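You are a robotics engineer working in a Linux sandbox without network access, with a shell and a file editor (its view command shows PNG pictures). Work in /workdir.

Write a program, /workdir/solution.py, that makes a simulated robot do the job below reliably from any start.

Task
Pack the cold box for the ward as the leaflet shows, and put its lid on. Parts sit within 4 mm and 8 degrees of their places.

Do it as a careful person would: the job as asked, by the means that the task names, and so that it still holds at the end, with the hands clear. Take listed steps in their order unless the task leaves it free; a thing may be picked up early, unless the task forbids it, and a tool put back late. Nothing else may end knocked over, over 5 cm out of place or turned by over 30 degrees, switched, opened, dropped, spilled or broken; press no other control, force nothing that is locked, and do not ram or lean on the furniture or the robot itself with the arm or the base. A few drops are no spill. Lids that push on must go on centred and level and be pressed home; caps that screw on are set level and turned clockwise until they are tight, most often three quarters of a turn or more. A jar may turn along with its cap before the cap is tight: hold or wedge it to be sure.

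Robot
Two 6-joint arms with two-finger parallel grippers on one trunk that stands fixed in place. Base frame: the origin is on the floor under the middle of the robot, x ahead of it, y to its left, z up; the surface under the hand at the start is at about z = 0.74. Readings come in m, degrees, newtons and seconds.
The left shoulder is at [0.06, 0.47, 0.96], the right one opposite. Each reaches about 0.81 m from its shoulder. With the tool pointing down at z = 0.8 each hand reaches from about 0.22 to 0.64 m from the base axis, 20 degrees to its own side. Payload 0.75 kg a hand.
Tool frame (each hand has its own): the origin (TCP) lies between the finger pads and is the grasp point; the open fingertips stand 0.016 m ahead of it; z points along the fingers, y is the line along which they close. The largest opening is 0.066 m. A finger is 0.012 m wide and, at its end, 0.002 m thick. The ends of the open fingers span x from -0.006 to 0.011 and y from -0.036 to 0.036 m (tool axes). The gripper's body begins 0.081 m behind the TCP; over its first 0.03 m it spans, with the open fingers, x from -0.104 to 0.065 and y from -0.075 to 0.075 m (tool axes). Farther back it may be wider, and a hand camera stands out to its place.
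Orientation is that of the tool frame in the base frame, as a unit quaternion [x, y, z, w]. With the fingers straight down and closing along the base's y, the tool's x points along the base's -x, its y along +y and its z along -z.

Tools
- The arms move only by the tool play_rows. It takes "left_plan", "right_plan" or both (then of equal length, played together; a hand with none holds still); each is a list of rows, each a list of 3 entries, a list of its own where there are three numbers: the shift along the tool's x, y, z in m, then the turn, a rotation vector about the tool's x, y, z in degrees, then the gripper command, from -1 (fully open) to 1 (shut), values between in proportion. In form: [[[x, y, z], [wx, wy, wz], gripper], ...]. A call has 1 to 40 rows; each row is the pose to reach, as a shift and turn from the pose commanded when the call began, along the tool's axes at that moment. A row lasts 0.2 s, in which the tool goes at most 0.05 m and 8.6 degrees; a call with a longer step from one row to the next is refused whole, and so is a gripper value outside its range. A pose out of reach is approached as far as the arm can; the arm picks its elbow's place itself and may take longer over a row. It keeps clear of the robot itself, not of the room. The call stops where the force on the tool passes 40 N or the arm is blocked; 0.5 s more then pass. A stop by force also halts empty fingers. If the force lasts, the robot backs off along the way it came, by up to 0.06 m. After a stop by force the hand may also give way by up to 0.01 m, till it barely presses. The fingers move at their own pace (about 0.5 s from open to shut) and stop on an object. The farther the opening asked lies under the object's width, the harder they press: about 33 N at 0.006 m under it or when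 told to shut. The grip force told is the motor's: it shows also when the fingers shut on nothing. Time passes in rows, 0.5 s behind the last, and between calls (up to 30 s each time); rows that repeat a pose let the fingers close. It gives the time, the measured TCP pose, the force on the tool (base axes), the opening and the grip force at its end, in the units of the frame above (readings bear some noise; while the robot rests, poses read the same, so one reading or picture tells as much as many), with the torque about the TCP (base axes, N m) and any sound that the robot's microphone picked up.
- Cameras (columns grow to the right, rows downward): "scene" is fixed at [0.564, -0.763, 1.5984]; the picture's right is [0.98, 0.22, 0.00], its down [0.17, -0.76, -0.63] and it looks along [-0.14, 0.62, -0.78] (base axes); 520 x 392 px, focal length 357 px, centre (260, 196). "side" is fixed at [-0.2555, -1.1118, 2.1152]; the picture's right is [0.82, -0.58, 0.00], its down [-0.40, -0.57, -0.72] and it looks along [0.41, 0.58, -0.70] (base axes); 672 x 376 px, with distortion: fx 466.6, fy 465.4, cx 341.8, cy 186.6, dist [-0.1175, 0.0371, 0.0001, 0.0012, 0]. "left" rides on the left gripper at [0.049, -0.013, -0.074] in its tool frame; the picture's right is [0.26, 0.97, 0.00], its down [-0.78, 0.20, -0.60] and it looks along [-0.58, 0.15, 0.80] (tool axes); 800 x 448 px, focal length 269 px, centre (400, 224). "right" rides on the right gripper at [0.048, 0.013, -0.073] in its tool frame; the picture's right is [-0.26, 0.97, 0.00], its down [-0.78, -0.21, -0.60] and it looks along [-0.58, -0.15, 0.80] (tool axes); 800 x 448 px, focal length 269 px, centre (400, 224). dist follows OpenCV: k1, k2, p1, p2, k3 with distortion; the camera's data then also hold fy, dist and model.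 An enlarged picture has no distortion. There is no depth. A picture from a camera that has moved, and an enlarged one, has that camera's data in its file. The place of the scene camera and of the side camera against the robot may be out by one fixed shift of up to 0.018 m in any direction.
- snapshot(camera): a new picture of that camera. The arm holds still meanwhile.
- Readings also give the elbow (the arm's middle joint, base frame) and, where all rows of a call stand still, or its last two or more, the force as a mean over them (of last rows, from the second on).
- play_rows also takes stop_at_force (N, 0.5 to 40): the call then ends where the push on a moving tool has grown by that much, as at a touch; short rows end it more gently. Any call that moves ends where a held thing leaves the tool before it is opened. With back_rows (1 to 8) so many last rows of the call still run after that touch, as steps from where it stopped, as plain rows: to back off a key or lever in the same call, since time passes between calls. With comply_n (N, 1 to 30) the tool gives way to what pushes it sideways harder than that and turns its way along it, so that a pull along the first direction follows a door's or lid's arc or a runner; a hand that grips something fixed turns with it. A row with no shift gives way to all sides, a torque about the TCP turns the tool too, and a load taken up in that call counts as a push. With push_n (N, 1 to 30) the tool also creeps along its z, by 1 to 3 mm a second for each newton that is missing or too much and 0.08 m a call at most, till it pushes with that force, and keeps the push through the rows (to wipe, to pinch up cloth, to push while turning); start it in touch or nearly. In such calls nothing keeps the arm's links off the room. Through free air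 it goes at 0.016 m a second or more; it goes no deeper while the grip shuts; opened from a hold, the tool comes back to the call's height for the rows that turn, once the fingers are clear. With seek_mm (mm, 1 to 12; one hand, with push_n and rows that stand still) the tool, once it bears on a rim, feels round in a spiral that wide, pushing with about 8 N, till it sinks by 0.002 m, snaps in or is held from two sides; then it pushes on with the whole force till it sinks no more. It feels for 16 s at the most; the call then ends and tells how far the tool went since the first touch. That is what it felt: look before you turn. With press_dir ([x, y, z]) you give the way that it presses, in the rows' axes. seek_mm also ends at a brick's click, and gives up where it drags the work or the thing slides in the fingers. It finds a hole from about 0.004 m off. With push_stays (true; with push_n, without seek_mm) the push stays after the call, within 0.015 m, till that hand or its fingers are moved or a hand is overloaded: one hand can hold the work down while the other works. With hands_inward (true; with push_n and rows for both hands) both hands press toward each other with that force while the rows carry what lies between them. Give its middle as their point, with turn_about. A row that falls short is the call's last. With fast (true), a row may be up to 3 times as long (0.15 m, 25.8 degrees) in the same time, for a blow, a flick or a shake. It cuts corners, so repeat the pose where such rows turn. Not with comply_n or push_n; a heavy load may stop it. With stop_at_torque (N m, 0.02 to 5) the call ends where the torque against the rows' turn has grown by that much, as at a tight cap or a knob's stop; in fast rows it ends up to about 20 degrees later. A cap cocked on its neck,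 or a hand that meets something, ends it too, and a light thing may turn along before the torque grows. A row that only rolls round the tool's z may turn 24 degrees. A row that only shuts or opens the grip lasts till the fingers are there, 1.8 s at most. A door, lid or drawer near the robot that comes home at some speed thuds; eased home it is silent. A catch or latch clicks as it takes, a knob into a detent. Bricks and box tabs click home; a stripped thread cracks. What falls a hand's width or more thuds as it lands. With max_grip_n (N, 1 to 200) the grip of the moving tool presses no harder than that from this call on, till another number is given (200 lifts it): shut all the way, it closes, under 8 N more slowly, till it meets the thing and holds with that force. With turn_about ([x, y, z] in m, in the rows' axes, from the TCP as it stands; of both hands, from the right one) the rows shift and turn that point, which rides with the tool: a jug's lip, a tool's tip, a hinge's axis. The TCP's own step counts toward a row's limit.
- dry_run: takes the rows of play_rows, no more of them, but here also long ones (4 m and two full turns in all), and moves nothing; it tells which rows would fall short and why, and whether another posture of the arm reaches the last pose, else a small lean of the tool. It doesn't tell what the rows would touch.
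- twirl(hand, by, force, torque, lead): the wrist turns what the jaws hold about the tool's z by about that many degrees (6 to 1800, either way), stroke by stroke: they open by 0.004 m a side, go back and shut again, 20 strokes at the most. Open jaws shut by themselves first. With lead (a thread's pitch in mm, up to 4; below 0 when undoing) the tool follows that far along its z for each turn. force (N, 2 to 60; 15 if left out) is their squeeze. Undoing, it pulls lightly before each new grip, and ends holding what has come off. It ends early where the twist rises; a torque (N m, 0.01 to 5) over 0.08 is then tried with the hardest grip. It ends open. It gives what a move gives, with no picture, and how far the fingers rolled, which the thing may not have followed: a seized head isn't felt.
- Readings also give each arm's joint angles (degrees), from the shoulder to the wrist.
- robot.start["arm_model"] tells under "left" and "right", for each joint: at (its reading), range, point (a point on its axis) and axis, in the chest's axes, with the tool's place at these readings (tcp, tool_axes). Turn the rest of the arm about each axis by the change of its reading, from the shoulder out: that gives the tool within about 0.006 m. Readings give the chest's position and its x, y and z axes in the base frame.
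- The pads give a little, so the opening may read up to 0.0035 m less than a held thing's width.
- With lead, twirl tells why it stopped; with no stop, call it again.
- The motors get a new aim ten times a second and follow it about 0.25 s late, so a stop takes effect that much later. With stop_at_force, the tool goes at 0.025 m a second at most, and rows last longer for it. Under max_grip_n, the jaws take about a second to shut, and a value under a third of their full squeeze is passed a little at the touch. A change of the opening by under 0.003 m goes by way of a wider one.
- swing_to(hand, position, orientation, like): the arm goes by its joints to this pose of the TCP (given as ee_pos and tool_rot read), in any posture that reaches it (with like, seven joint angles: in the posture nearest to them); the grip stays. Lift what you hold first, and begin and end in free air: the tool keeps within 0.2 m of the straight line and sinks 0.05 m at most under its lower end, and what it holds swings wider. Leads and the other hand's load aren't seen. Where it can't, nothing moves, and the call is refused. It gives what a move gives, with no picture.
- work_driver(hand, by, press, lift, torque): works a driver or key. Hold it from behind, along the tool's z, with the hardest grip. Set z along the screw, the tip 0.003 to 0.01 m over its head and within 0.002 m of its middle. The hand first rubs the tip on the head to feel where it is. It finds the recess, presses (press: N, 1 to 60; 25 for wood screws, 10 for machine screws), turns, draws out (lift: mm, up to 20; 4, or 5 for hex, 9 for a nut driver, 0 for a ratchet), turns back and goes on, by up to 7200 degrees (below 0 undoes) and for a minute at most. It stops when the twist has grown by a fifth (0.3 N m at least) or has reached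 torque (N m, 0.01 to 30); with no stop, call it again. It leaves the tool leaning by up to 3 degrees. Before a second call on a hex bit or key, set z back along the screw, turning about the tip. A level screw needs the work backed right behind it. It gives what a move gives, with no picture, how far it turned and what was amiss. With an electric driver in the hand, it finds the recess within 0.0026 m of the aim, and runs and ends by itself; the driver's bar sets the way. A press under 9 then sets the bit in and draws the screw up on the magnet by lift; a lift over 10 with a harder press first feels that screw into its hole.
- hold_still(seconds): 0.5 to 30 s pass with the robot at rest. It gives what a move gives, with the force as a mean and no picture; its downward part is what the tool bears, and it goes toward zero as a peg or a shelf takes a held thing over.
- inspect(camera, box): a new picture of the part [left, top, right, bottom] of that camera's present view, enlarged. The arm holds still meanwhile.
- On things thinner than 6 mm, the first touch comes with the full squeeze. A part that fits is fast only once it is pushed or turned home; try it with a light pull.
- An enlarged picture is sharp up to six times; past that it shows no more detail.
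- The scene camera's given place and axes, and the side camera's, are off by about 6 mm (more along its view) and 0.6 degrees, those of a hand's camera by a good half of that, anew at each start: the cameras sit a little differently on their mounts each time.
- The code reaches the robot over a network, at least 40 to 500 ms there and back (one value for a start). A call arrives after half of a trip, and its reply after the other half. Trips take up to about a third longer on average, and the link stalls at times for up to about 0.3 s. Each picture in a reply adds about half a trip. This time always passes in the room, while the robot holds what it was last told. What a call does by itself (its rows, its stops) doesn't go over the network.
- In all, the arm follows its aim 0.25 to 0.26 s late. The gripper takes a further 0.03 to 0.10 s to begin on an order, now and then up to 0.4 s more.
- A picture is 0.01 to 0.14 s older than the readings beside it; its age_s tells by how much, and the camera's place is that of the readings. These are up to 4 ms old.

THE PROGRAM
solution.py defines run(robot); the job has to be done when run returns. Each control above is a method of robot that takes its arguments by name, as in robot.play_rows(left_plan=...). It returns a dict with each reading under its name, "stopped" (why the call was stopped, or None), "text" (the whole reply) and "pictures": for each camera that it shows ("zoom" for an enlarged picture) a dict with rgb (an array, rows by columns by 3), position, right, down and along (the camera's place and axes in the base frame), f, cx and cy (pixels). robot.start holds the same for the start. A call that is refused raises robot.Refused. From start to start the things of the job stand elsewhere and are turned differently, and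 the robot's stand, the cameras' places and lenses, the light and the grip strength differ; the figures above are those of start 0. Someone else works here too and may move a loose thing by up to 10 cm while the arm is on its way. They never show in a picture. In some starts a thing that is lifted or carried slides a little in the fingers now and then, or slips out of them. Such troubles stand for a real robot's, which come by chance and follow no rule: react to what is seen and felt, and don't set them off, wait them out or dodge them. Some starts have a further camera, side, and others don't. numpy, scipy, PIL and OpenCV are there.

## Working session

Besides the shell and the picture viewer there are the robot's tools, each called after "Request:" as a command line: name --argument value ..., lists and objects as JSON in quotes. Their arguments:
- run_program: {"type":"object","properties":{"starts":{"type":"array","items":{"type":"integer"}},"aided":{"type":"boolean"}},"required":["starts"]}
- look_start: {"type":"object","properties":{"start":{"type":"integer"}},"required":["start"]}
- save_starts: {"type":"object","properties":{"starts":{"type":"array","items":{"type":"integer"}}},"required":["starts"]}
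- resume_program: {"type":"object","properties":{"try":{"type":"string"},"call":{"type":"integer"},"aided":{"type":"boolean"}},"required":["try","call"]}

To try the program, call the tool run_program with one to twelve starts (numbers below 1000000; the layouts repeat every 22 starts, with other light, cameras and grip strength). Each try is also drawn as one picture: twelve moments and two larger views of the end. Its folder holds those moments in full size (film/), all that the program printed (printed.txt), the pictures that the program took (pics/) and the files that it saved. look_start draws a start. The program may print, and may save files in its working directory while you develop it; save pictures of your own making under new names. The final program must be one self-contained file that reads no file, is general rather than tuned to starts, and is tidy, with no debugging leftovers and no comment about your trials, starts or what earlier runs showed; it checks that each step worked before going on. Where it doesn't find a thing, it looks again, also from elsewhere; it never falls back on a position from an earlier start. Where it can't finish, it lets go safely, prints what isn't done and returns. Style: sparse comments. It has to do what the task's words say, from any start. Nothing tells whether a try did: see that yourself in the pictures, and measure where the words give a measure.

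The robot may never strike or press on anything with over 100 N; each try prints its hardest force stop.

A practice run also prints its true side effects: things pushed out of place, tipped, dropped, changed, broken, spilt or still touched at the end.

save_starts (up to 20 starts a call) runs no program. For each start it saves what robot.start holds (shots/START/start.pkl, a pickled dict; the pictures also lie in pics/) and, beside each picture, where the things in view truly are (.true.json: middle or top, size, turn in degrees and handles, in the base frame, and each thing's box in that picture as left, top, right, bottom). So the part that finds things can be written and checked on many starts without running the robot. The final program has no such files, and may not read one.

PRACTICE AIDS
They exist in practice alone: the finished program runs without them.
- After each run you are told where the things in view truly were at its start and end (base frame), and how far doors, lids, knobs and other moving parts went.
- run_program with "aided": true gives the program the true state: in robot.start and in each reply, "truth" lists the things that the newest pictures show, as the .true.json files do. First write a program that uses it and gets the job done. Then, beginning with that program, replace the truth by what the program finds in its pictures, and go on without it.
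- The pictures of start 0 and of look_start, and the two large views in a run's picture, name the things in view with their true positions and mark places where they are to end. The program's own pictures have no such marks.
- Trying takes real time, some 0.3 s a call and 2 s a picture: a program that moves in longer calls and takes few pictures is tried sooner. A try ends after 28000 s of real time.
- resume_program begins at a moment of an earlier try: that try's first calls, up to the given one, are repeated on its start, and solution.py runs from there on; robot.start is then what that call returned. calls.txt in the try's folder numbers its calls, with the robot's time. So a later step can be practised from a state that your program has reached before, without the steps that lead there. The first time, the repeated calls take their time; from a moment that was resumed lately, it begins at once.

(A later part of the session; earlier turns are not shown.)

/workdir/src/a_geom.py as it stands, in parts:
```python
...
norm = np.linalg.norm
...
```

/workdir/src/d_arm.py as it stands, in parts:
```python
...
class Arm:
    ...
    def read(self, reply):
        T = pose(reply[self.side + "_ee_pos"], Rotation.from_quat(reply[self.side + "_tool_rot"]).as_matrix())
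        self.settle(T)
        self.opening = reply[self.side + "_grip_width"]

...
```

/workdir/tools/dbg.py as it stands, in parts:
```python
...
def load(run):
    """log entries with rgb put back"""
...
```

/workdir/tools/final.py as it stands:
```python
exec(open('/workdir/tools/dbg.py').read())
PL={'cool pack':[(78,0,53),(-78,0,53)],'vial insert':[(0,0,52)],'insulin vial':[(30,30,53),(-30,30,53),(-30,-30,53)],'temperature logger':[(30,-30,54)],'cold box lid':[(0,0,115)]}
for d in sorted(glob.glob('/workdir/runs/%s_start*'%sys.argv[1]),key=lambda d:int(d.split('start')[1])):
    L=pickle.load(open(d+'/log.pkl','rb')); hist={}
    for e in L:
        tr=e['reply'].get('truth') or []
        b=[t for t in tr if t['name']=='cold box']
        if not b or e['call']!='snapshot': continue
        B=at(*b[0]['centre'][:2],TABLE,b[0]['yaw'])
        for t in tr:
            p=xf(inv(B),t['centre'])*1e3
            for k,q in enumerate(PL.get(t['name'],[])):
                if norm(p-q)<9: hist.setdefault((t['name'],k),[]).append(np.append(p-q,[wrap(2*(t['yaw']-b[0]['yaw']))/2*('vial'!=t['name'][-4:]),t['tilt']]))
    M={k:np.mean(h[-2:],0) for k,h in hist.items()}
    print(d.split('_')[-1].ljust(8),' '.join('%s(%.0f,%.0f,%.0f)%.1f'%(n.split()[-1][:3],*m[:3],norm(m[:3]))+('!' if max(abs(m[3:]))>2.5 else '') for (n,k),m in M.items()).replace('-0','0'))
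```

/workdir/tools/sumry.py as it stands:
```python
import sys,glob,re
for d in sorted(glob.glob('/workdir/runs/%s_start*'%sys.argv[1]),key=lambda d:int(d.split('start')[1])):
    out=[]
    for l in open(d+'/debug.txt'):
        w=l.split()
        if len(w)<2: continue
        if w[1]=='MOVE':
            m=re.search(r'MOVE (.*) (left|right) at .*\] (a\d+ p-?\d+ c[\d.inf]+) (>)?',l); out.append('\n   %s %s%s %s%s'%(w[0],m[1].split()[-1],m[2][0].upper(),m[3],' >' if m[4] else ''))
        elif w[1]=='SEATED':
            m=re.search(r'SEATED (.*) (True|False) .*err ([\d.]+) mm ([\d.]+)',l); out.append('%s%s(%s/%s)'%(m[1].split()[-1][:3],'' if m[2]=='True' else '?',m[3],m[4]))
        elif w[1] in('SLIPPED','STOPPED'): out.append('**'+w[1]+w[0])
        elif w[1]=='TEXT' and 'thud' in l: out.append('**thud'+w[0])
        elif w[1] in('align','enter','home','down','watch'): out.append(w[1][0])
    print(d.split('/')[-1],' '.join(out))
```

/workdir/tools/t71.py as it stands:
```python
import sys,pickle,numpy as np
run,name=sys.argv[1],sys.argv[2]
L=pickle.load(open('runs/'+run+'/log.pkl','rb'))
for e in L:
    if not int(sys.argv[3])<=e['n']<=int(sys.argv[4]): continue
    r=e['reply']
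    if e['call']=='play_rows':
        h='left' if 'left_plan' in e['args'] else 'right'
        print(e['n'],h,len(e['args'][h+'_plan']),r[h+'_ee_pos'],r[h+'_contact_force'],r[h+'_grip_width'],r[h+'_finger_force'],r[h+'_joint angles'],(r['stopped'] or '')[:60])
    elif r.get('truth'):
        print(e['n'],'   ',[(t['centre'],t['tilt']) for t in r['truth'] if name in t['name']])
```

Request:
run_program --starts '[146,147,152,153,135,138,139,142,143,144,149,159]' --aided true

```text
start 146: the program ran to its end; ended at 540 s after 262 calls; force stops 0; side effects: none; picture: runs/022_start146/film.png
truly, at the start (base frame, m): cold box middle [0.527, 0.092, 0.79], turned -91.0 degrees; vial insert middle [0.583, 0.483, 0.78], turned -82.0 degrees; insulin vial middle [0.381, 0.199, 0.769], turned 51.0 degrees; insulin vial middle [0.339, 0.362, 0.769], turned -51.0 degrees; insulin vial middle [0.372, 0.298, 0.769], turned 138.0 degrees; temperature logger middle [0.638, 0.183, 0.77], turned 77.0 degrees; cool pack middle [0.444, -0.359, 0.78], turned 177.0 degrees; cool pack middle [0.596, -0.247, 0.783], turned -67.0 degrees; cold box lid middle [0.53, -0.119, 0.769], turned 0.0 degrees; cold dose board middle [0.539, 0.353, 0.749], turned -99.0 degrees; cool pack board middle [0.525, -0.175, 0.743], turned -90.0 degrees
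truly, at the end (base frame, m): cold box middle [0.309, 0.013, 0.79], turned -90.0 degrees; vial insert middle [0.31, 0.012, 0.792], turned -89.0 degrees; insulin vial middle [0.34, 0.042, 0.793], turned -110.0 degrees; insulin vial middle [0.34, -0.017, 0.793], turned 145.0 degrees; insulin vial middle [0.28, 0.042, 0.793], turned 165.0 degrees; temperature logger middle [0.281, -0.019, 0.794], turned -89.0 degrees; cool pack middle [0.308, -0.064, 0.793], turned -90.0 degrees; cool pack middle [0.308, 0.092, 0.793], turned 90.0 degrees; cold box lid middle [0.308, 0.013, 0.855], turned 90.0 degrees; cold dose board middle [0.539, 0.353, 0.749], turned -99.0 degrees
The cold box is packed and closed.
calls 262 t 540 cpu 46

start 147: the program ran to its end; ended at 454 s after 259 calls; force stops 0; side effects: none; picture: runs/022_start147/film.png
truly, at the start (base frame, m): cold box middle [0.555, 0.016, 0.79], turned -2.0 degrees; vial insert middle [0.592, 0.397, 0.781], turned -92.0 degrees; insulin vial middle [0.42, 0.33, 0.775], turned -155.0 degrees; insulin vial middle [0.397, 0.022, 0.769], turned -131.0 degrees; insulin vial middle [0.487, 0.412, 0.769], turned 65.0 degrees; temperature logger middle [0.306, 0.342, 0.77], turned 162.0 degrees; cool pack middle [0.505, -0.275, 0.783], turned -90.0 degrees; cool pack middle [0.549, -0.43, 0.777], turned -57.0 degrees; cold box lid middle [0.53, -0.169, 0.769], turned 0.0 degrees; cool pack board middle [0.525, -0.225, 0.743], turned -90.0 degrees; cold dose board middle [0.525, 0.285, 0.749], turned -90.0 degrees
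truly, at the end (base frame, m): cold box middle [0.332, 0.007, 0.79], turned 14.0 degrees; vial insert middle [0.331, 0.007, 0.792], turned 14.0 degrees; insulin vial middle [0.352, 0.043, 0.793], turned 148.0 degrees; insulin vial middle [0.295, 0.029, 0.793], turned 173.0 degrees; insulin vial middle [0.308, -0.029, 0.793], turned -6.0 degrees; temperature logger middle [0.368, -0.016, 0.794], turned 14.0 degrees; cool pack middle [0.257, -0.01, 0.793], turned -166.0 degrees; cool pack middle [0.409, 0.027, 0.793], turned 14.0 degrees; cold box lid middle [0.332, 0.007, 0.855], turned 14.0 degrees; cold dose board middle [0.525, 0.285, 0.749], turned -90.0 degrees; cool pack board middle [0.525, -0.225, 0.743], turned -90.0 degrees
The cold box is packed and closed.
calls 259 t 454 cpu 65

start 152: the program ran to its end; ended at 457 s after 254 calls; force stops 0; side effects: none; picture: runs/022_start152/film.png
truly, at the start (base frame, m): cold box middle [0.383, 0.155, 0.79], turned -165.0 degrees; vial insert middle [0.583, 0.504, 0.781], turned -26.0 degrees; insulin vial middle [0.654, 0.164, 0.769], turned -153.0 degrees; insulin vial middle [0.571, 0.26, 0.769], turned -137.0 degrees; insulin vial middle [0.379, 0.501, 0.769], turned 155.0 degrees; temperature logger middle [0.611, 0.048, 0.77], turned -15.0 degrees; cool pack middle [0.555, -0.224, 0.783], turned 103.0 degrees; cool pack middle [0.571, -0.344, 0.777], turned -86.0 degrees; cold box lid middle [0.53, -0.069, 0.769], turned 0.0 degrees; cold dose board middle [0.525, 0.385, 0.749], turned -90.0 degrees; cool pack board middle [0.525, -0.125, 0.743], turned -90.0 degrees
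truly, at the end (base frame, m): cold box middle [0.328, 0.052, 0.79], turned -120.0 degrees; vial insert middle [0.33, 0.053, 0.792], turned -120.0 degrees; insulin vial middle [0.37, 0.063, 0.793], turned 156.0 degrees; insulin vial middle [0.319, 0.093, 0.793], turned -156.0 degrees; insulin vial middle [0.341, 0.011, 0.793], turned 14.0 degrees; temperature logger middle [0.289, 0.042, 0.794], turned -120.0 degrees; cool pack middle [0.366, 0.122, 0.793], turned 60.0 degrees; cool pack middle [0.288, -0.016, 0.793], turned -120.0 degrees; cold box lid middle [0.328, 0.052, 0.855], turned 60.0 degrees; cold dose board middle [0.525, 0.385, 0.749], turned -90.0 degrees
The cold box is packed and closed.
calls 254 t 456 cpu 33

start 153: the program ran to its end; ended at 432 s after 264 calls; force stops 0; side effects: none; picture: runs/022_start153/film.png
truly, at the start (base frame, m): cold box middle [0.435, 0.118, 0.79], turned 173.0 degrees; vial insert middle [0.558, 0.481, 0.779], turned 10.0 degrees; insulin vial middle [0.365, 0.448, 0.769], turned -173.0 degrees; insulin vial middle [0.586, 0.038, 0.769], turned 61.0 degrees; insulin vial middle [0.604, 0.132, 0.769], turned -153.0 degrees; temperature logger middle [0.615, 0.187, 0.77], turned -75.0 degrees; cool pack middle [0.57, -0.437, 0.777], turned -131.0 degrees; cool pack middle [0.6, -0.258, 0.783], turned -173.0 degrees; cold box lid middle [0.546, -0.082, 0.769], turned -175.0 degrees; cool pack board middle [0.517, -0.165, 0.743], turned -91.0 degrees; cold dose board middle [0.541, 0.334, 0.749], turned -92.0 degrees
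truly, at the end (base frame, m): cold box middle [0.328, 0.052, 0.79], turned -158.0 degrees; vial insert middle [0.328, 0.054, 0.792], turned -158.0 degrees; insulin vial middle [0.344, 0.092, 0.793], turned 127.0 degrees; insulin vial middle [0.312, 0.016, 0.793], turned 21.0 degrees; insulin vial middle [0.368, 0.036, 0.793], turned 171.0 degrees; temperature logger middle [0.289, 0.071, 0.794], turned -158.0 degrees; cool pack middle [0.255, 0.025, 0.793], turned -158.0 degrees; cool pack middle [0.402, 0.082, 0.793], turned -158.0 degrees; cold box lid middle [0.328, 0.051, 0.855], turned -158.0 degrees; cold dose board middle [0.541, 0.334, 0.749], turned -92.0 degrees
The cold box is packed and closed.
calls 264 t 432 cpu 32

start 135: the program ran to its end; ended at 477 s after 287 calls; force stops 0; side effects: none; picture: runs/022_start135/film.png
truly, at the start (base frame, m): cold box middle [0.575, 0.1, 0.79], turned -90.0 degrees; vial insert middle [0.647, 0.494, 0.776], turned 174.0 degrees; insulin vial middle [0.415, 0.403, 0.755], turned 83.0 degrees; insulin vial middle [0.421, 0.303, 0.769], turned 133.0 degrees; insulin vial middle [0.541, 0.252, 0.775], turned -155.0 degrees; temperature logger middle [0.447, 0.108, 0.77], turned 132.0 degrees; cool pack middle [0.405, -0.079, 0.777], turned 144.0 degrees; cool pack middle [0.521, -0.28, 0.783], turned -113.0 degrees; cold box lid middle [0.58, -0.119, 0.769], turned 0.0 degrees; cool pack board middle [0.575, -0.175, 0.743], turned -90.0 degrees; cold dose board middle [0.575, 0.335, 0.749], turned -90.0 degrees
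truly, at the end (base frame, m): cold box middle [0.307, 0.05, 0.79], turned -89.0 degrees; vial insert middle [0.307, 0.049, 0.792], turned -89.0 degrees; insulin vial middle [0.336, 0.079, 0.793], turned -50.0 degrees; insulin vial middle [0.277, 0.078, 0.793], turned 143.0 degrees; insulin vial middle [0.337, 0.02, 0.793], turned 47.0 degrees; temperature logger middle [0.278, 0.019, 0.794], turned -89.0 degrees; cool pack middle [0.304, 0.13, 0.793], turned 91.0 degrees; cool pack middle [0.309, -0.028, 0.793], turned -89.0 degrees; cold box lid middle [0.308, 0.051, 0.855], turned 91.0 degrees; cold dose board middle [0.575, 0.335, 0.749], turned -90.0 degrees
The cold box is packed and closed.
calls 287 t 477 cpu 43

start 138: the program ran to its end; ended at 432 s after 280 calls; force stops 0; side effects: none; picture: runs/022_start138/film.png
truly, at the start (base frame, m): cold box middle [0.521, 0.14, 0.79], turned -178.0 degrees; vial insert middle [0.651, 0.406, 0.782], turned 66.0 degrees; insulin vial middle [0.369, 0.297, 0.769], turned 68.0 degrees; insulin vial middle [0.447, 0.318, 0.755], turned 93.0 degrees; insulin vial middle [0.676, 0.183, 0.769], turned 71.0 degrees; temperature logger middle [0.628, 0.293, 0.776], turned 10.0 degrees; cool pack middle [0.408, -0.053, 0.777], turned 150.0 degrees; cool pack middle [0.608, -0.257, 0.783], turned -115.0 degrees; cold box lid middle [0.58, -0.119, 0.769], turned 0.0 degrees; cool pack board middle [0.575, -0.175, 0.743], turned -90.0 degrees
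truly, at the end (base frame, m): cold box middle [0.322, 0.04, 0.79], turned -120.0 degrees; vial insert middle [0.322, 0.039, 0.792], turned -120.0 degrees; insulin vial middle [0.364, 0.05, 0.793], turned 68.0 degrees; insulin vial middle [0.31, 0.08, 0.793], turned -33.0 degrees; insulin vial middle [0.333, -0.002, 0.793], turned -20.0 degrees; temperature logger middle [0.282, 0.029, 0.794], turned 61.0 degrees; cool pack middle [0.284, -0.027, 0.793], turned -120.0 degrees; cool pack middle [0.361, 0.108, 0.793], turned -119.0 degrees; cold box lid middle [0.32, 0.04, 0.855], turned 60.0 degrees; cold dose board middle [0.598, 0.334, 0.749], turned -88.0 degrees
The cold box is packed and closed.
calls 280 t 432 cpu 35

start 139: the program ran to its end; ended at 495 s after 294 calls; force stops 0; side effects: none; picture: runs/022_start139/film.png
truly, at the start (base frame, m): cold box middle [0.537, -0.058, 0.79], turned 173.0 degrees; vial insert middle [0.601, 0.289, 0.782], turned 92.0 degrees; insulin vial middle [0.473, 0.359, 0.769], turned -148.0 degrees; insulin vial middle [0.371, -0.021, 0.769], turned -92.0 degrees; insulin vial middle [0.367, 0.299, 0.755], turned 77.0 degrees; temperature logger middle [0.308, 0.215, 0.77], turned -51.0 degrees; cool pack middle [0.505, -0.375, 0.783], turned -90.0 degrees; cool pack middle [0.595, -0.563, 0.777], turned 47.0 degrees; cold box lid middle [0.519, -0.27, 0.769], turned -177.0 degrees; cool pack board middle [0.525, -0.325, 0.743], turned -90.0 degrees; cold dose board middle [0.517, 0.195, 0.749], turned -95.0 degrees
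truly, at the end (base frame, m): cold box middle [0.332, -0.01, 0.79], turned 171.0 degrees; vial insert middle [0.332, -0.009, 0.792], turned 172.0 degrees; insulin vial middle [0.366, 0.018, 0.793], turned 135.0 degrees; insulin vial middle [0.357, -0.043, 0.793], turned -24.0 degrees; insulin vial middle [0.297, -0.034, 0.793], turned 139.0 degrees; temperature logger middle [0.306, 0.026, 0.794], turned 171.0 degrees; cool pack middle [0.255, 0.001, 0.793], turned 172.0 degrees; cool pack middle [0.412, -0.022, 0.793], turned -9.0 degrees; cold box lid middle [0.333, -0.011, 0.855], turned 171.0 degrees; cool pack board middle [0.525, -0.325, 0.743], turned -90.0 degrees; cold dose board middle [0.517, 0.195, 0.749], turned -95.0 degrees
The cold box is packed and closed.
calls 294 t 495 cpu 58

start 142: the program ran to its end; ended at 426 s after 276 calls; force stops 0; side effects: none; picture: runs/022_start142/film.png
truly, at the start (base frame, m): cold box middle [0.451, 0.064, 0.79], turned -2.0 degrees; vial insert middle [0.568, 0.315, 0.782], turned -90.0 degrees; insulin vial middle [0.605, 0.147, 0.769], turned 46.0 degrees; insulin vial middle [0.639, 0.491, 0.769], turned 92.0 degrees; insulin vial middle [0.464, 0.447, 0.769], turned -141.0 degrees; temperature logger middle [0.621, 0.008, 0.77], turned 70.0 degrees; cool pack middle [0.54, -0.478, 0.777], turned 164.0 degrees; cool pack middle [0.603, -0.325, 0.783], turned -103.0 degrees; cold box lid middle [0.563, -0.178, 0.769], turned -87.0 degrees; cold dose board middle [0.525, 0.285, 0.749], turned -90.0 degrees; cool pack board middle [0.525, -0.221, 0.743], turned -90.0 degrees
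truly, at the end (base frame, m): cold box middle [0.329, 0.011, 0.79], turned 15.0 degrees; vial insert middle [0.329, 0.01, 0.792], turned 15.0 degrees; insulin vial middle [0.35, 0.048, 0.793], turned 143.0 degrees; insulin vial middle [0.308, -0.027, 0.793], turned 21.0 degrees; insulin vial middle [0.293, 0.032, 0.793], turned 145.0 degrees; temperature logger middle [0.366, -0.011, 0.794], turned -166.0 degrees; cool pack middle [0.254, -0.007, 0.793], turned -164.0 degrees; cool pack middle [0.406, 0.032, 0.793], turned -165.0 degrees; cold box lid middle [0.329, 0.011, 0.855], turned -165.0 degrees; cold dose board middle [0.525, 0.285, 0.749], turned -90.0 degrees; cool pack board middle [0.525, -0.221, 0.743], turned -90.0 degrees
The cold box is packed and closed.
calls 276 t 426 cpu 35

start 143: the program ran to its end; ended at 621 s after 301 calls; force stops 0; side effects: none; picture: runs/022_start143/film.png
truly, at the start (base frame, m): cold box middle [0.41, 0.018, 0.79], turned -3.0 degrees; vial insert middle [0.65, 0.034, 0.776], turned -2.0 degrees; insulin vial middle [0.545, 0.399, 0.769], turned 153.0 degrees; insulin vial middle [0.648, -0.089, 0.769], turned -39.0 degrees; insulin vial middle [0.595, 0.191, 0.775], turned -52.0 degrees; temperature logger middle [0.377, 0.252, 0.77], turned -119.0 degrees; cool pack middle [0.502, -0.434, 0.777], turned 102.0 degrees; cool pack middle [0.576, -0.34, 0.783], turned -84.0 degrees; cold box lid middle [0.58, -0.219, 0.769], turned 0.0 degrees; cold dose board middle [0.575, 0.235, 0.749], turned -90.0 degrees; cool pack board middle [0.575, -0.275, 0.743], turned -90.0 degrees
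truly, at the end (base frame, m): cold box middle [0.307, 0.003, 0.79], turned 12.0 degrees; vial insert middle [0.307, 0.003, 0.792], turned 13.0 degrees; insulin vial middle [0.271, 0.024, 0.793], turned 80.0 degrees; insulin vial middle [0.33, 0.038, 0.793], turned 90.0 degrees; insulin vial middle [0.284, -0.034, 0.793], turned -101.0 degrees; temperature logger middle [0.342, -0.02, 0.794], turned -168.0 degrees; cool pack middle [0.231, -0.011, 0.793], turned -168.0 degrees; cool pack middle [0.384, 0.022, 0.793], turned -168.0 degrees; cold box lid middle [0.307, 0.002, 0.855], turned 12.0 degrees; cool pack board middle [0.575, -0.275, 0.743], turned -90.0 degrees; cold dose board middle [0.575, 0.235, 0.749], turned -90.0 degrees
The cold box is packed and closed.
calls 301 t 621 cpu 38

start 144: the program ran to its end; ended at 520 s after 317 calls; force stops 0; side effects: none; picture: runs/022_start144/film.png
truly, at the start (base frame, m): cold box middle [0.547, 0.16, 0.79], turned -95.0 degrees; vial insert middle [0.559, 0.47, 0.782], turned 74.0 degrees; insulin vial middle [0.366, 0.41, 0.769], turned 113.0 degrees; insulin vial middle [0.371, 0.214, 0.769], turned 130.0 degrees; insulin vial middle [0.396, 0.527, 0.769], turned -60.0 degrees; temperature logger middle [0.332, 0.265, 0.77], turned -168.0 degrees; cool pack middle [0.572, -0.352, 0.777], turned -51.0 degrees; cool pack middle [0.547, -0.208, 0.783], turned 97.0 degrees; cold box lid middle [0.464, -0.065, 0.769], turned 179.0 degrees; cool pack board middle [0.507, -0.14, 0.743], turned -90.0 degrees; cold dose board middle [0.525, 0.385, 0.749], turned -90.0 degrees
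truly, at the end (base frame, m): cold box middle [0.43, 0.165, 0.79], turned -92.0 degrees; vial insert middle [0.429, 0.165, 0.792], turned -93.0 degrees; insulin vial middle [0.46, 0.192, 0.793], turned 125.0 degrees; insulin vial middle [0.401, 0.196, 0.793], turned 170.0 degrees; insulin vial middle [0.458, 0.133, 0.793], turned 108.0 degrees; temperature logger middle [0.397, 0.136, 0.794], turned -92.0 degrees; cool pack middle [0.427, 0.085, 0.793], turned -92.0 degrees; cool pack middle [0.435, 0.243, 0.793], turned 88.0 degrees; cold box lid middle [0.43, 0.165, 0.855], turned -93.0 degrees; cold dose board middle [0.525, 0.385, 0.749], turned -90.0 degrees
The cold box is packed and closed.
calls 317 t 520 cpu 75

start 149: the program ran to its end; ended at 447 s after 267 calls; force stops 0; side effects: none; picture: runs/022_start149/film.png
truly, at the start (base frame, m): cold box middle [0.525, 0.024, 0.79], turned -168.0 degrees; vial insert middle [0.505, 0.423, 0.781], turned -127.0 degrees; insulin vial middle [0.315, 0.217, 0.769], turned 19.0 degrees; insulin vial middle [0.546, 0.321, 0.775], turned -54.0 degrees; insulin vial middle [0.592, 0.222, 0.775], turned -59.0 degrees; temperature logger middle [0.409, 0.209, 0.746], turned 108.0 degrees; cool pack middle [0.505, -0.275, 0.783], turned -90.0 degrees; cool pack middle [0.552, -0.407, 0.78], turned 28.0 degrees; cold box lid middle [0.53, -0.169, 0.769], turned 0.0 degrees; cool pack board middle [0.525, -0.225, 0.743], turned -90.0 degrees
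truly, at the end (base frame, m): cold box middle [0.34, 0.012, 0.79], turned -165.0 degrees; vial insert middle [0.342, 0.011, 0.792], turned -165.0 degrees; insulin vial middle [0.379, -0.01, 0.793], turned -73.0 degrees; insulin vial middle [0.362, 0.048, 0.793], turned -109.0 degrees; insulin vial middle [0.32, -0.025, 0.793], turned -98.0 degrees; temperature logger middle [0.304, 0.033, 0.794], turned 15.0 degrees; cool pack middle [0.417, 0.035, 0.793], turned -165.0 degrees; cool pack middle [0.265, -0.008, 0.793], turned 15.0 degrees; cold box lid middle [0.34, 0.013, 0.855], turned 15.0 degrees; cold dose board middle [0.535, 0.305, 0.749], turned -78.0 degrees; cool pack board middle [0.525, -0.225, 0.743], turned -90.0 degrees
The cold box is packed and closed.
calls 267 t 447 cpu 30

start 159: the program ran to its end; ended at 541 s after 332 calls; force stops 1, the hardest at 40 N; side effects: none; picture: runs/022_start159/film.png
truly, at the start (base frame, m): cold box middle [0.575, 0.1, 0.79], turned -95.0 degrees; vial insert middle [0.642, 0.45, 0.781], turned 32.0 degrees; insulin vial middle [0.422, 0.382, 0.755], turned 88.0 degrees; insulin vial middle [0.433, 0.49, 0.769], turned -143.0 degrees; insulin vial middle [0.432, 0.115, 0.769], turned 126.0 degrees; temperature logger middle [0.446, 0.028, 0.77], turned 154.0 degrees; cool pack middle [0.634, -0.302, 0.783], turned 2.0 degrees; cool pack middle [0.54, -0.379, 0.777], turned -49.0 degrees; cold box lid middle [0.58, -0.119, 0.769], turned 0.0 degrees; cool pack board middle [0.575, -0.175, 0.743], turned -90.0 degrees; cold dose board middle [0.579, 0.336, 0.749], turned -88.0 degrees
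truly, at the end (base frame, m): cold box middle [0.319, 0.011, 0.79], turned -91.0 degrees; vial insert middle [0.317, 0.012, 0.792], turned -91.0 degrees; insulin vial middle [0.348, -0.019, 0.793], turned -6.0 degrees; insulin vial middle [0.288, 0.041, 0.793], turned -148.0 degrees; insulin vial middle [0.348, 0.041, 0.793], turned 160.0 degrees; temperature logger middle [0.288, -0.019, 0.794], turned 89.0 degrees; cool pack middle [0.321, 0.091, 0.793], turned 89.0 degrees; cool pack middle [0.32, -0.068, 0.793], turned 89.0 degrees; cold box lid middle [0.319, 0.012, 0.855], turned 89.0 degrees; cold dose board middle [0.579, 0.336, 0.749], turned -88.0 degrees
The cold box is packed and closed.
calls 332 t 541 cpu 68
```

```bash
cd /workdir; python3 tools/sumry.py 022 | awk '/^022/{print;next} /\*\*/||/a a a a a/||/e a e a e/||/h h h h h h/||/c[0-9][0-9]\./||/box/||NF<5{print}' | cut -c1-220; python3 tools/final.py 022 | tr ' ' '\n' | grep -E '^start|\)[3-9]\.|!' | tr '\n' ' '
```

```text
022_start135 
   35 boxL a12 p7 c0.3 > 
   185 vialL a12 p-97 c14.0 > d 
022_start138 
   21 boxL a14 p0 c0.2 > 
   159 vialL a23 p60 c13.4 > **STOPPED168 **SLIPPED168 
022_start139 
   36 boxR a11 p0 c0.2 > 
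   195 vialL a12 p-97 c13.6 > d 
022_start142 
   21 boxL a6 p0 c0.2 > 
   23 boxL a10 p0 c0.2 > 
   28 boxL a6 p0 c0.2 > 
   213 loggerL a3 p52 c20.7 > d 
022_start143 
   21 boxL a10 p0 c0.2 > 
   64 packR a12 p15 c1.7 **STOPPED70 **SLIPPED70 
   105 insertL a22 p45 c14.6 > d 
   205 vialR a1 p37 c10.3 > d 
022_start144 
   50 boxL a12 p0 c0.0 > 
022_start146 
   35 boxL a12 p0 c0.1 > 
022_start147 
   35 boxL a2 p15 c0.7 > 
022_start149 
   21 boxL a9 p7 c0.4 > 
   191 loggerL a3 p-52 c11.9 > d 
022_start152 
   21 boxL a14 p0 c0.1 > 
   195 loggerL a2 p45 c10.2 > d 
022_start153 
   21 boxL a1 p0 c0.1 > 
   183 vialL a8 p-30 c13.2 a e h h via(0.9/0.5) 
022_start159 
   51 boxL a12 p7 c0.2 > **STOPPED56 
   61 boxL a12 p30 c1.9 > 
   213 vialL a12 p-97 c14.0 > d 
start135 start138 start139 pac(-3,-1,0)3.0 via(1,-3,0)3.2 start142 start143 start144 start146 log(2,2,0)3.2 start147 start149 start152 start153 via(-2,-2,0)3.2 log(-2,-3,0)3.0 start159 pac(1,3,0)3.0 
```

```bash
cd /workdir && sed -n '/^ 51 MOVE/,/^ 75 /p' runs/022_start159/debug.txt | cut -c1-170 | head -30; python3 tools/t71.py 022_start159 "cold box" 51 62 | cut -c1-200; sed -n '/^ 21 MOVE/,/^ 40 /p' runs/022_start142/debug.txt | cut -c1-170 | head -24;  python3 tools/t71.py 022_start142 "cold box" 21 34 | cut -c1-200; python3 tools/sumry.py 022 | sed -n '/start144/,/start146/p' | cut -c1-150; grep MOVE runs/022_start144/debug.txt | head -5
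```

```text
 51 MOVE cold box left at [0.571 0.104 0.79 ] a12 p7 c0.2 > [0.3 0. ] tilt 0 yaw -94 t=120
 53    box 96 0.99 [-1.0 -0.6 0.5 mm -0.3 0.0 0.1 deg]
 56    STOPPED stopped in row 4 (left hand): the force on the tool passed its limit at 40 N (the readings are from after the stop); the commanded pose is now the measured
 56   grasp err [-9.1 0.0 -21.3 mm 0.8 -2.2 -0.2 deg]
 59    box 102 0.65 [24.9 122.2 -0.8 mm 0.1 0.8 -87.8 deg]
 61    box 195 0.99 [-5.5 89.0 1.0 mm 0.6 -0.2 1.8 deg]
 61 MOVE cold box left at [0.658 0.105 0.79 ] a12 p30 c1.9 > [0.3 0. ] tilt 0 yaw -92 t=138
 63    box 94 1.00 [0.9 -0.9 -0.1 mm -0.5 0.1 0.2 deg]
 65   grasp err [-1.5 0.6 -0.5 mm 0.2 0.1 -0.6 deg]
 74    box 284 0.93 [-0.2 3.1 0.1 mm -0.2 -0.2 0.2 deg]
 74 MOVE cool pack right at [ 0.543 -0.374  0.779] a12 p-7 c1.3  t=171
 76    part cool pack 83 0.91 [0.3 1.1 0.0 mm 0.7 0.1 -0.7 deg]
 78   grasp err [-0.4 1.4 0.3 mm -0.1 -0.1 0.1 deg]
 81    load 115 0.85 [-0.3 0.2 0.8 mm 0.1 -0.5 1.1 deg] open 15.7
 81    part cool pack 119 0.94 [0.0 -0.1 0.9 mm 0.2 -0.2 0.2 deg]
 83    load 111 0.95 [-0.1 -0.0 0.0 mm -0.2 0.1 -0.1 deg] open 15.7
 83    box 224 0.99 [-0.2 -0.8 0.5 mm -0.7 -0.0 0.1 deg]
 86    load 109 0.97 [0.0 -0.0 -0.0 mm -0.1 -0.1 0.1 deg] open 15.7
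 86    box 167 0.97 [0.1 -0.6 0.5 mm -0.2 0.0 -0.0 deg]
 86    align [0.7 -0.3 93.4 mm -0.2 -0.0 -0.0 deg] 0.8 TRUE centre in box [ 74.   1. 145.] yaw -180 tilt 1
 88    load 73 0.97 [0.0 -0.0 -0.0 mm -0.1 -0.0 -0.0 deg] open 15.7
 88    box 173 0.96 [0.3 -0.1 -0.2 mm -0.2 -0.1 0.0 deg]
 88    enter [-0.1 -0.2 71.4 mm -0.2 -0.2 -0.1 deg] 0.3 TRUE centre in box [ 73.   1. 123.] yaw -180 tilt 1
 90    load 60 0.90 [0.0 0.1 0.1 mm 0.1 0.0 -0.0 deg] open 15.7
 90    box 119 0.84 [0.6 0.3 0.3 mm 0.2 -0.3 -0.0 deg]
 90    align [0.5 -1.1 55.2 mm -0.3 0.0 -0.2 deg] 1.3 TRUE centre in box [ 78.   0. 107.] yaw -180 tilt 1
 92    load 52 0.87 [-0.1 -0.1 -0.0 mm -0.0 0.0 0.0 deg] open 15.7
 92    box 115 0.85 [-0.2 0.4 -0.2 mm 0.3 0.2 -0.0 deg]
 92    enter [1.5 1.4 38.9 mm -0.3 -0.5 0.3 deg] 2.4 TRUE centre in box [79.  2. 90.] yaw -179 tilt 1
 93    home [-0.6 1.1 24.5 mm -0.2 -0.3 -0.0 deg] 1.2 
51 left 9 [0.3465, 0.2737, 0.8495] [0.3, -0.2, -3.0] 0.0436 0.0 [30.1, 10.6, 0.0, 120.3, 10.3, 47.9, -95.9] 
52 left 20 [0.5767, 0.1943, 0.893] [1.9, -0.4, 1.9] 0.0398 0.0 [29.4, 44.8, 0.0, 53.2, -4.2, 72.1, 27.9] 
53     [([0.575, 0.1, 0.79], 0), ([0.58, -0.119, 0.769], 0), ([0.856, 0.069, 0.873], 0)]
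54 left 3 [0.5776, 0.1932, 0.8671] [-6.2, 3.7, 1.3] 0.0398 0.0 [29.4, 47.2, 0.0, 53.6, -4.1, 70.1, 27.9] 
55 left 6 [0.5843, 0.1908, 0.8578] [-16.0, 10.0, 20.2] 0.039 0.0 [29.2, 48.4, 0.0, 53.2, -3.9, 68.0, 27.1] 
56 left 4 [0.5903, 0.1903, 0.8586] [-2.8, 2.4, 1.7] 0.0416 0.1 [29.0, 48.2, 0.0, 53.8, -4.1, 65.8, 27.6] stopped in row 4 (left hand): the force on the tool passed i
57 left 7 [0.5793, 0.1922, 0.913] [1.0, -0.5, -2.4] 0.0404 0.1 [29.3, 43.4, 0.0, 52.1, -3.7, 72.7, 27.5] 
58 left 9 [0.4271, 0.0733, 1.0206] [7.3, -6.9, 1.3] 0.0659 0.0 [47.7, 20.7, 0.0, 72.2, -1.5, 63.7, 4.5] 
59     [([0.663, 0.097, 0.79], 0), ([0.58, -0.119, 0.769], 0)]
60 left 8 [0.4726, 0.2252, 1.0696] [3.5, -2.9, -1.0] 0.0659 0.1 [26.4, 10.3, 0.0, 77.8, 10.9, 72.5, -33.3] 
61     [([0.663, 0.097, 0.79], 0), ([0.58, -0.119, 0.769], 0)]
62 left 11 [0.6354, 0.1875, 0.8964] [-8.0, 5.0, 0.7] 0.04 0.0 [30.1, 42.9, 0.0, 61.9, -18.2, 45.2, 37.5] 
 21 MOVE cold box left at [0.455 0.064 0.79 ] a6 p0 c0.2 > [0.33 0.  ] tilt 0 yaw 13 t=40
 23    box 117 0.71 [11.8 27.0 -0.6 mm 0.2 0.0 0.5 deg]
 23 MOVE cold box left at [0.468 0.09  0.789] a10 p0 c0.2 > [0.33 0.  ] tilt 0 yaw 13 t=55
 25    box 29 0.25 [-13.0 9.9 0.2 mm 0.5 0.1 -0.0 deg]
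 28    box 300 1.00 [-70.9 8.3 0.4 mm -0.5 -0.2 0.2 deg]
 28 MOVE cold box left at [0.396 0.102 0.79 ] a6 p0 c0.2 > [0.33 0.  ] tilt 0 yaw 13 t=66
 31    box 152 1.00 [-0.7 -0.6 0.4 mm 0.6 -0.0 -0.1 deg]
 33   grasp err [0.5 -0.3 0.0 mm -0.4 -0.1 -0.2 deg]
 40    box 282 0.99 [0.8 -1.5 1.1 mm -1.5 0.1 0.3 deg]
21     [([0.451, 0.064, 0.79], 0), ([0.563, -0.178, 0.769], 0)]
22 left 15 [0.455, 0.1359, 0.8897] [-7.7, 7.3, 0.7] 0.04 0.2 [40.6, 37.7, 0.0, 66.2, -1.0, 77.5, 37.8] 
23     [([0.404, 0.094, 0.79], 0), ([0.563, -0.178, 0.769], 0), ([0.814, 0.052, 0.873], 0)]
24 left 5 [0.509, 0.1594, 0.8894] [-9.6, 6.6, -0.4] 0.04 0.0 [35.0, 44.5, 0.0, 53.7, -0.9, 82.9, 33.0] 
25     [([0.391, 0.102, 0.79], 0), ([0.563, -0.178, 0.769], 0), ([0.814, 0.052, 0.873], 0)]
26 left 15 [0.3401, 0.4986, 1.0214] [4.6, -0.8, 1.5] 0.04 0.2 [1.1, -14.2, 0.0, 113.3, -9.9, 81.3, -87.1] 
27 right 17 [0.3464, 0.0083, 1.0092] [-5.0, -8.6, -2.6] 0.0661 0.1 [54.3, 31.3, 0.0, 56.4, 13.8, 78.0, -34.4] 
28     [([0.391, 0.102, 0.79], 0), ([0.563, -0.178, 0.769], 0)]
29 right 17 [0.3373, -0.4966, 1.0184] [5.6, 1.3, 0.9] 0.0661 0.0 [1.1, -14.7, 0.0, 114.2, -9.4, 80.8, -87.1] 
30 left 15 [0.3945, 0.1762, 0.8881] [-5.2, 5.3, -0.4] 0.04 0.1 [41.7, 23.9, 0.0, 90.2, -0.8, 67.3, 39.3] 
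31     [([0.391, 0.102, 0.79], 0), ([0.563, -0.178, 0.769], 0), ([0.814, 0.052, 0.873], 0)]
32 left 3 [0.397, 0.1697, 0.8685] [1.4, 0.3, 3.1] 0.04 0.1 [42.0, 26.3, 0.0, 90.4, -0.8, 64.2, 40.2] 
33 left 6 [0.3953, 0.1711, 0.8319] [1.0, -0.5, 1.6] 0.04 0.1 [42.4, 29.8, 0.0, 92.2, -1.7, 59.7, 41.0] 
34 left 3 [0.3953, 0.1712, 0.8317] [0.3, 0.1, 3.6] 0.0159 33.4 [42.3, 29.8, 0.0, 92.2, -1.7, 59.7, 41.0] 
022_start144 
   21 vialL a22 p0 c4.0 > d 
   36 loggerL a3 p-7 c3.6 > d 
   50 boxL a12 p0 c0.0 > 
   62 packR a17 p0 c5.2 > d 
   77 packL a12 p15 c1.3 w a w a w e a e h h h h pac(1.9/0.9) 
   110 packR a19 p0 c5.0 > d 
   126 packL a12 p-7 c1.3 a a e a e h h h h pac(2.2/0.8) 
   156 insertL a23 p0 c0.3 w a w a w a w e a e h h h h ins(1.6/0.3) 
   192 vialL a21 p0 c0.8 a a a e h h via(1.7/1.1) 
   218 vialL a1 p0 c1.6 a a a e h h via(0.4/0.7) 
   243 vialL a23 p0 c2.0 a a a a e h h via(1.0/1.0) 
   269 loggerL a3 p0 c0.3 a a e h h log(0.9/0.2) pac(2.3/1.1) pac(2.4/0.5) via?(1.7/1.0) via(0.9/0.9) via(1.0/1.3) via(0.7/0.3) log(1.0/0.5) 
   294 lidL a1 p37 c9.3 w w a w e h lid(2.6/0.6)
022_start146 
 21 MOVE vial left at [0.371 0.214 0.771] a22 p0 c4.0 > [0.28 0.16] tilt 0 yaw 0 t=41
 36 MOVE logger left at [0.335 0.265 0.769] a3 p-7 c3.6 > [0.34 0.32] tilt 0 yaw 29 t=92
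 50 MOVE cold box left at [0.549 0.159 0.79 ] a12 p0 c0.0 > [0.42 0.16] tilt 0 yaw -94 t=118
 62 MOVE cool pack right at [ 0.576 -0.352  0.779] a17 p0 c5.2 > [ 0.28 -0.08] tilt 0 yaw 150 t=139
 77 MOVE cool pack left at [ 0.285 -0.077  0.781] a12 p15 c1.3  t=170
```

```bash
cd /workdir && cat > tools/t73.py <<'E'
import glob,pickle,sys,numpy as np
tot=0
for d in sorted(glob.glob('runs/0[12]*_start*')):
    if int(d[5:8])<int(sys.argv[1]): continue
    try: L=pickle.load(open(d+'/log.pkl','rb'))
    except Exception: continue
    if not L[0]['reply'].get('truth'): continue
    tot+=1; prev=None; gripped=False
    for e in L:
        r=e['reply']
        if e['call']=='play_rows' and max(r['left_finger_force'],r['right_finger_force'])>5: gripped=True
        tr=r.get('truth')
        if not tr: continue
        if prev is not None and not gripped:
            for t in tr:
                c=[u for u in prev if u['name']==t['name']]
                gone=[u for u in c if min(np.linalg.norm(np.subtract(u['centre'],v['centre'])) for v in tr if v['name']==t['name'])>.012]
                if gone and min(np.linalg.norm(np.subtract(u['centre'],t['centre'])) for u in c)>.012:
                    u=min(gone,key=lambda u:np.linalg.norm(np.subtract(u['centre'],t['centre'])))
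                    D=np.subtract(t['centre'],u['centre'])
                    if np.linalg.norm(D)<.13: print(d[5:],e['n'],t['name'],u['centre'],(D*1e3).round(),'yaw',(t['yaw']-u['yaw']+180)%360-180,'tilt',u['tilt'],t['tilt'])
        prev=tr; gripped=False if e['call']=='snapshot' and max(LAST)<5 else gripped
        if e['call']=='start': pass
    
print(tot)
E
python3 - <<'E'
s=open('/workdir/tools/t73.py').read()
s=s.replace("prev=None; gripped=False\n","prev=None; gripped=False; LAST=[0]\n",1).replace("        tr=r.get('truth')\n","        if e['call']=='play_rows': LAST=[r['left_finger_force'],r['right_finger_force']]\n        tr=r.get('truth')\n")
open('/workdir/tools/t73.py','w').write(s)
E
python3 tools/t73.py 15
```

```text
015_start17 24 cold box [0.531, 0.029, 0.79] [37. 38.  0.] yaw -1.0 tilt 0 0
016_start1 22 cold box [0.485, -0.087, 0.79] [68. 23.  0.] yaw 0.0 tilt 0 0
016_start11 99 vial insert [0.65, 0.034, 0.776] [-54.  36.   0.] yaw 0.0 tilt 0 0
016_start12 220 insulin vial [0.366, 0.41, 0.769] [ -8. -50.   0.] yaw 0.0 tilt 0 0
016_start16 185 insulin vial [0.376, 0.224, 0.769] [-62. -73.   0.] yaw -1.0 tilt 0 0
018_start21 22 cold box [0.435, 0.118, 0.79] [-47.  24.   0.] yaw -1.0 tilt 0 0
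020_start105 166 insulin vial [0.315, 0.217, 0.769] [ 20. -58.   0.] yaw -1.0 tilt 0 0
020_start105 167 insulin vial [0.335, 0.159, 0.769] [  5. -14.   0.] yaw 0.0 tilt 0 0
020_start115 298 cold box lid [0.58, -0.119, 0.769] [-19. -52.   0.] yaw 2.0 tilt 0 0
020_start121 167 insulin vial [0.595, 0.191, 0.775] [50. 44.  0.] yaw 7.0 tilt 0 0
021_start126 197 insulin vial [0.727, 0.152, 0.755] [81. 18.  0.] yaw 34.0 tilt 90 90
021_start140 215 insulin vial [0.64, 0.406, 0.769] [-23.  76.   0.] yaw -2.0 tilt 0 0
022_start142 22 cold box [0.451, 0.064, 0.79] [-46.  29.   0.] yaw 1.0 tilt 0 0
022_start142 24 cold box [0.404, 0.094, 0.79] [-13.   8.   0.] yaw 0.0 tilt 0 0
022_start143 207 cold box lid [0.58, -0.219, 0.769] [ -7. -78.   0.] yaw -1.0 tilt 0 0
022_start159 54 cold box [0.575, 0.1, 0.79] [80.  3.  0.] yaw 4.0 tilt 0 0
78
```

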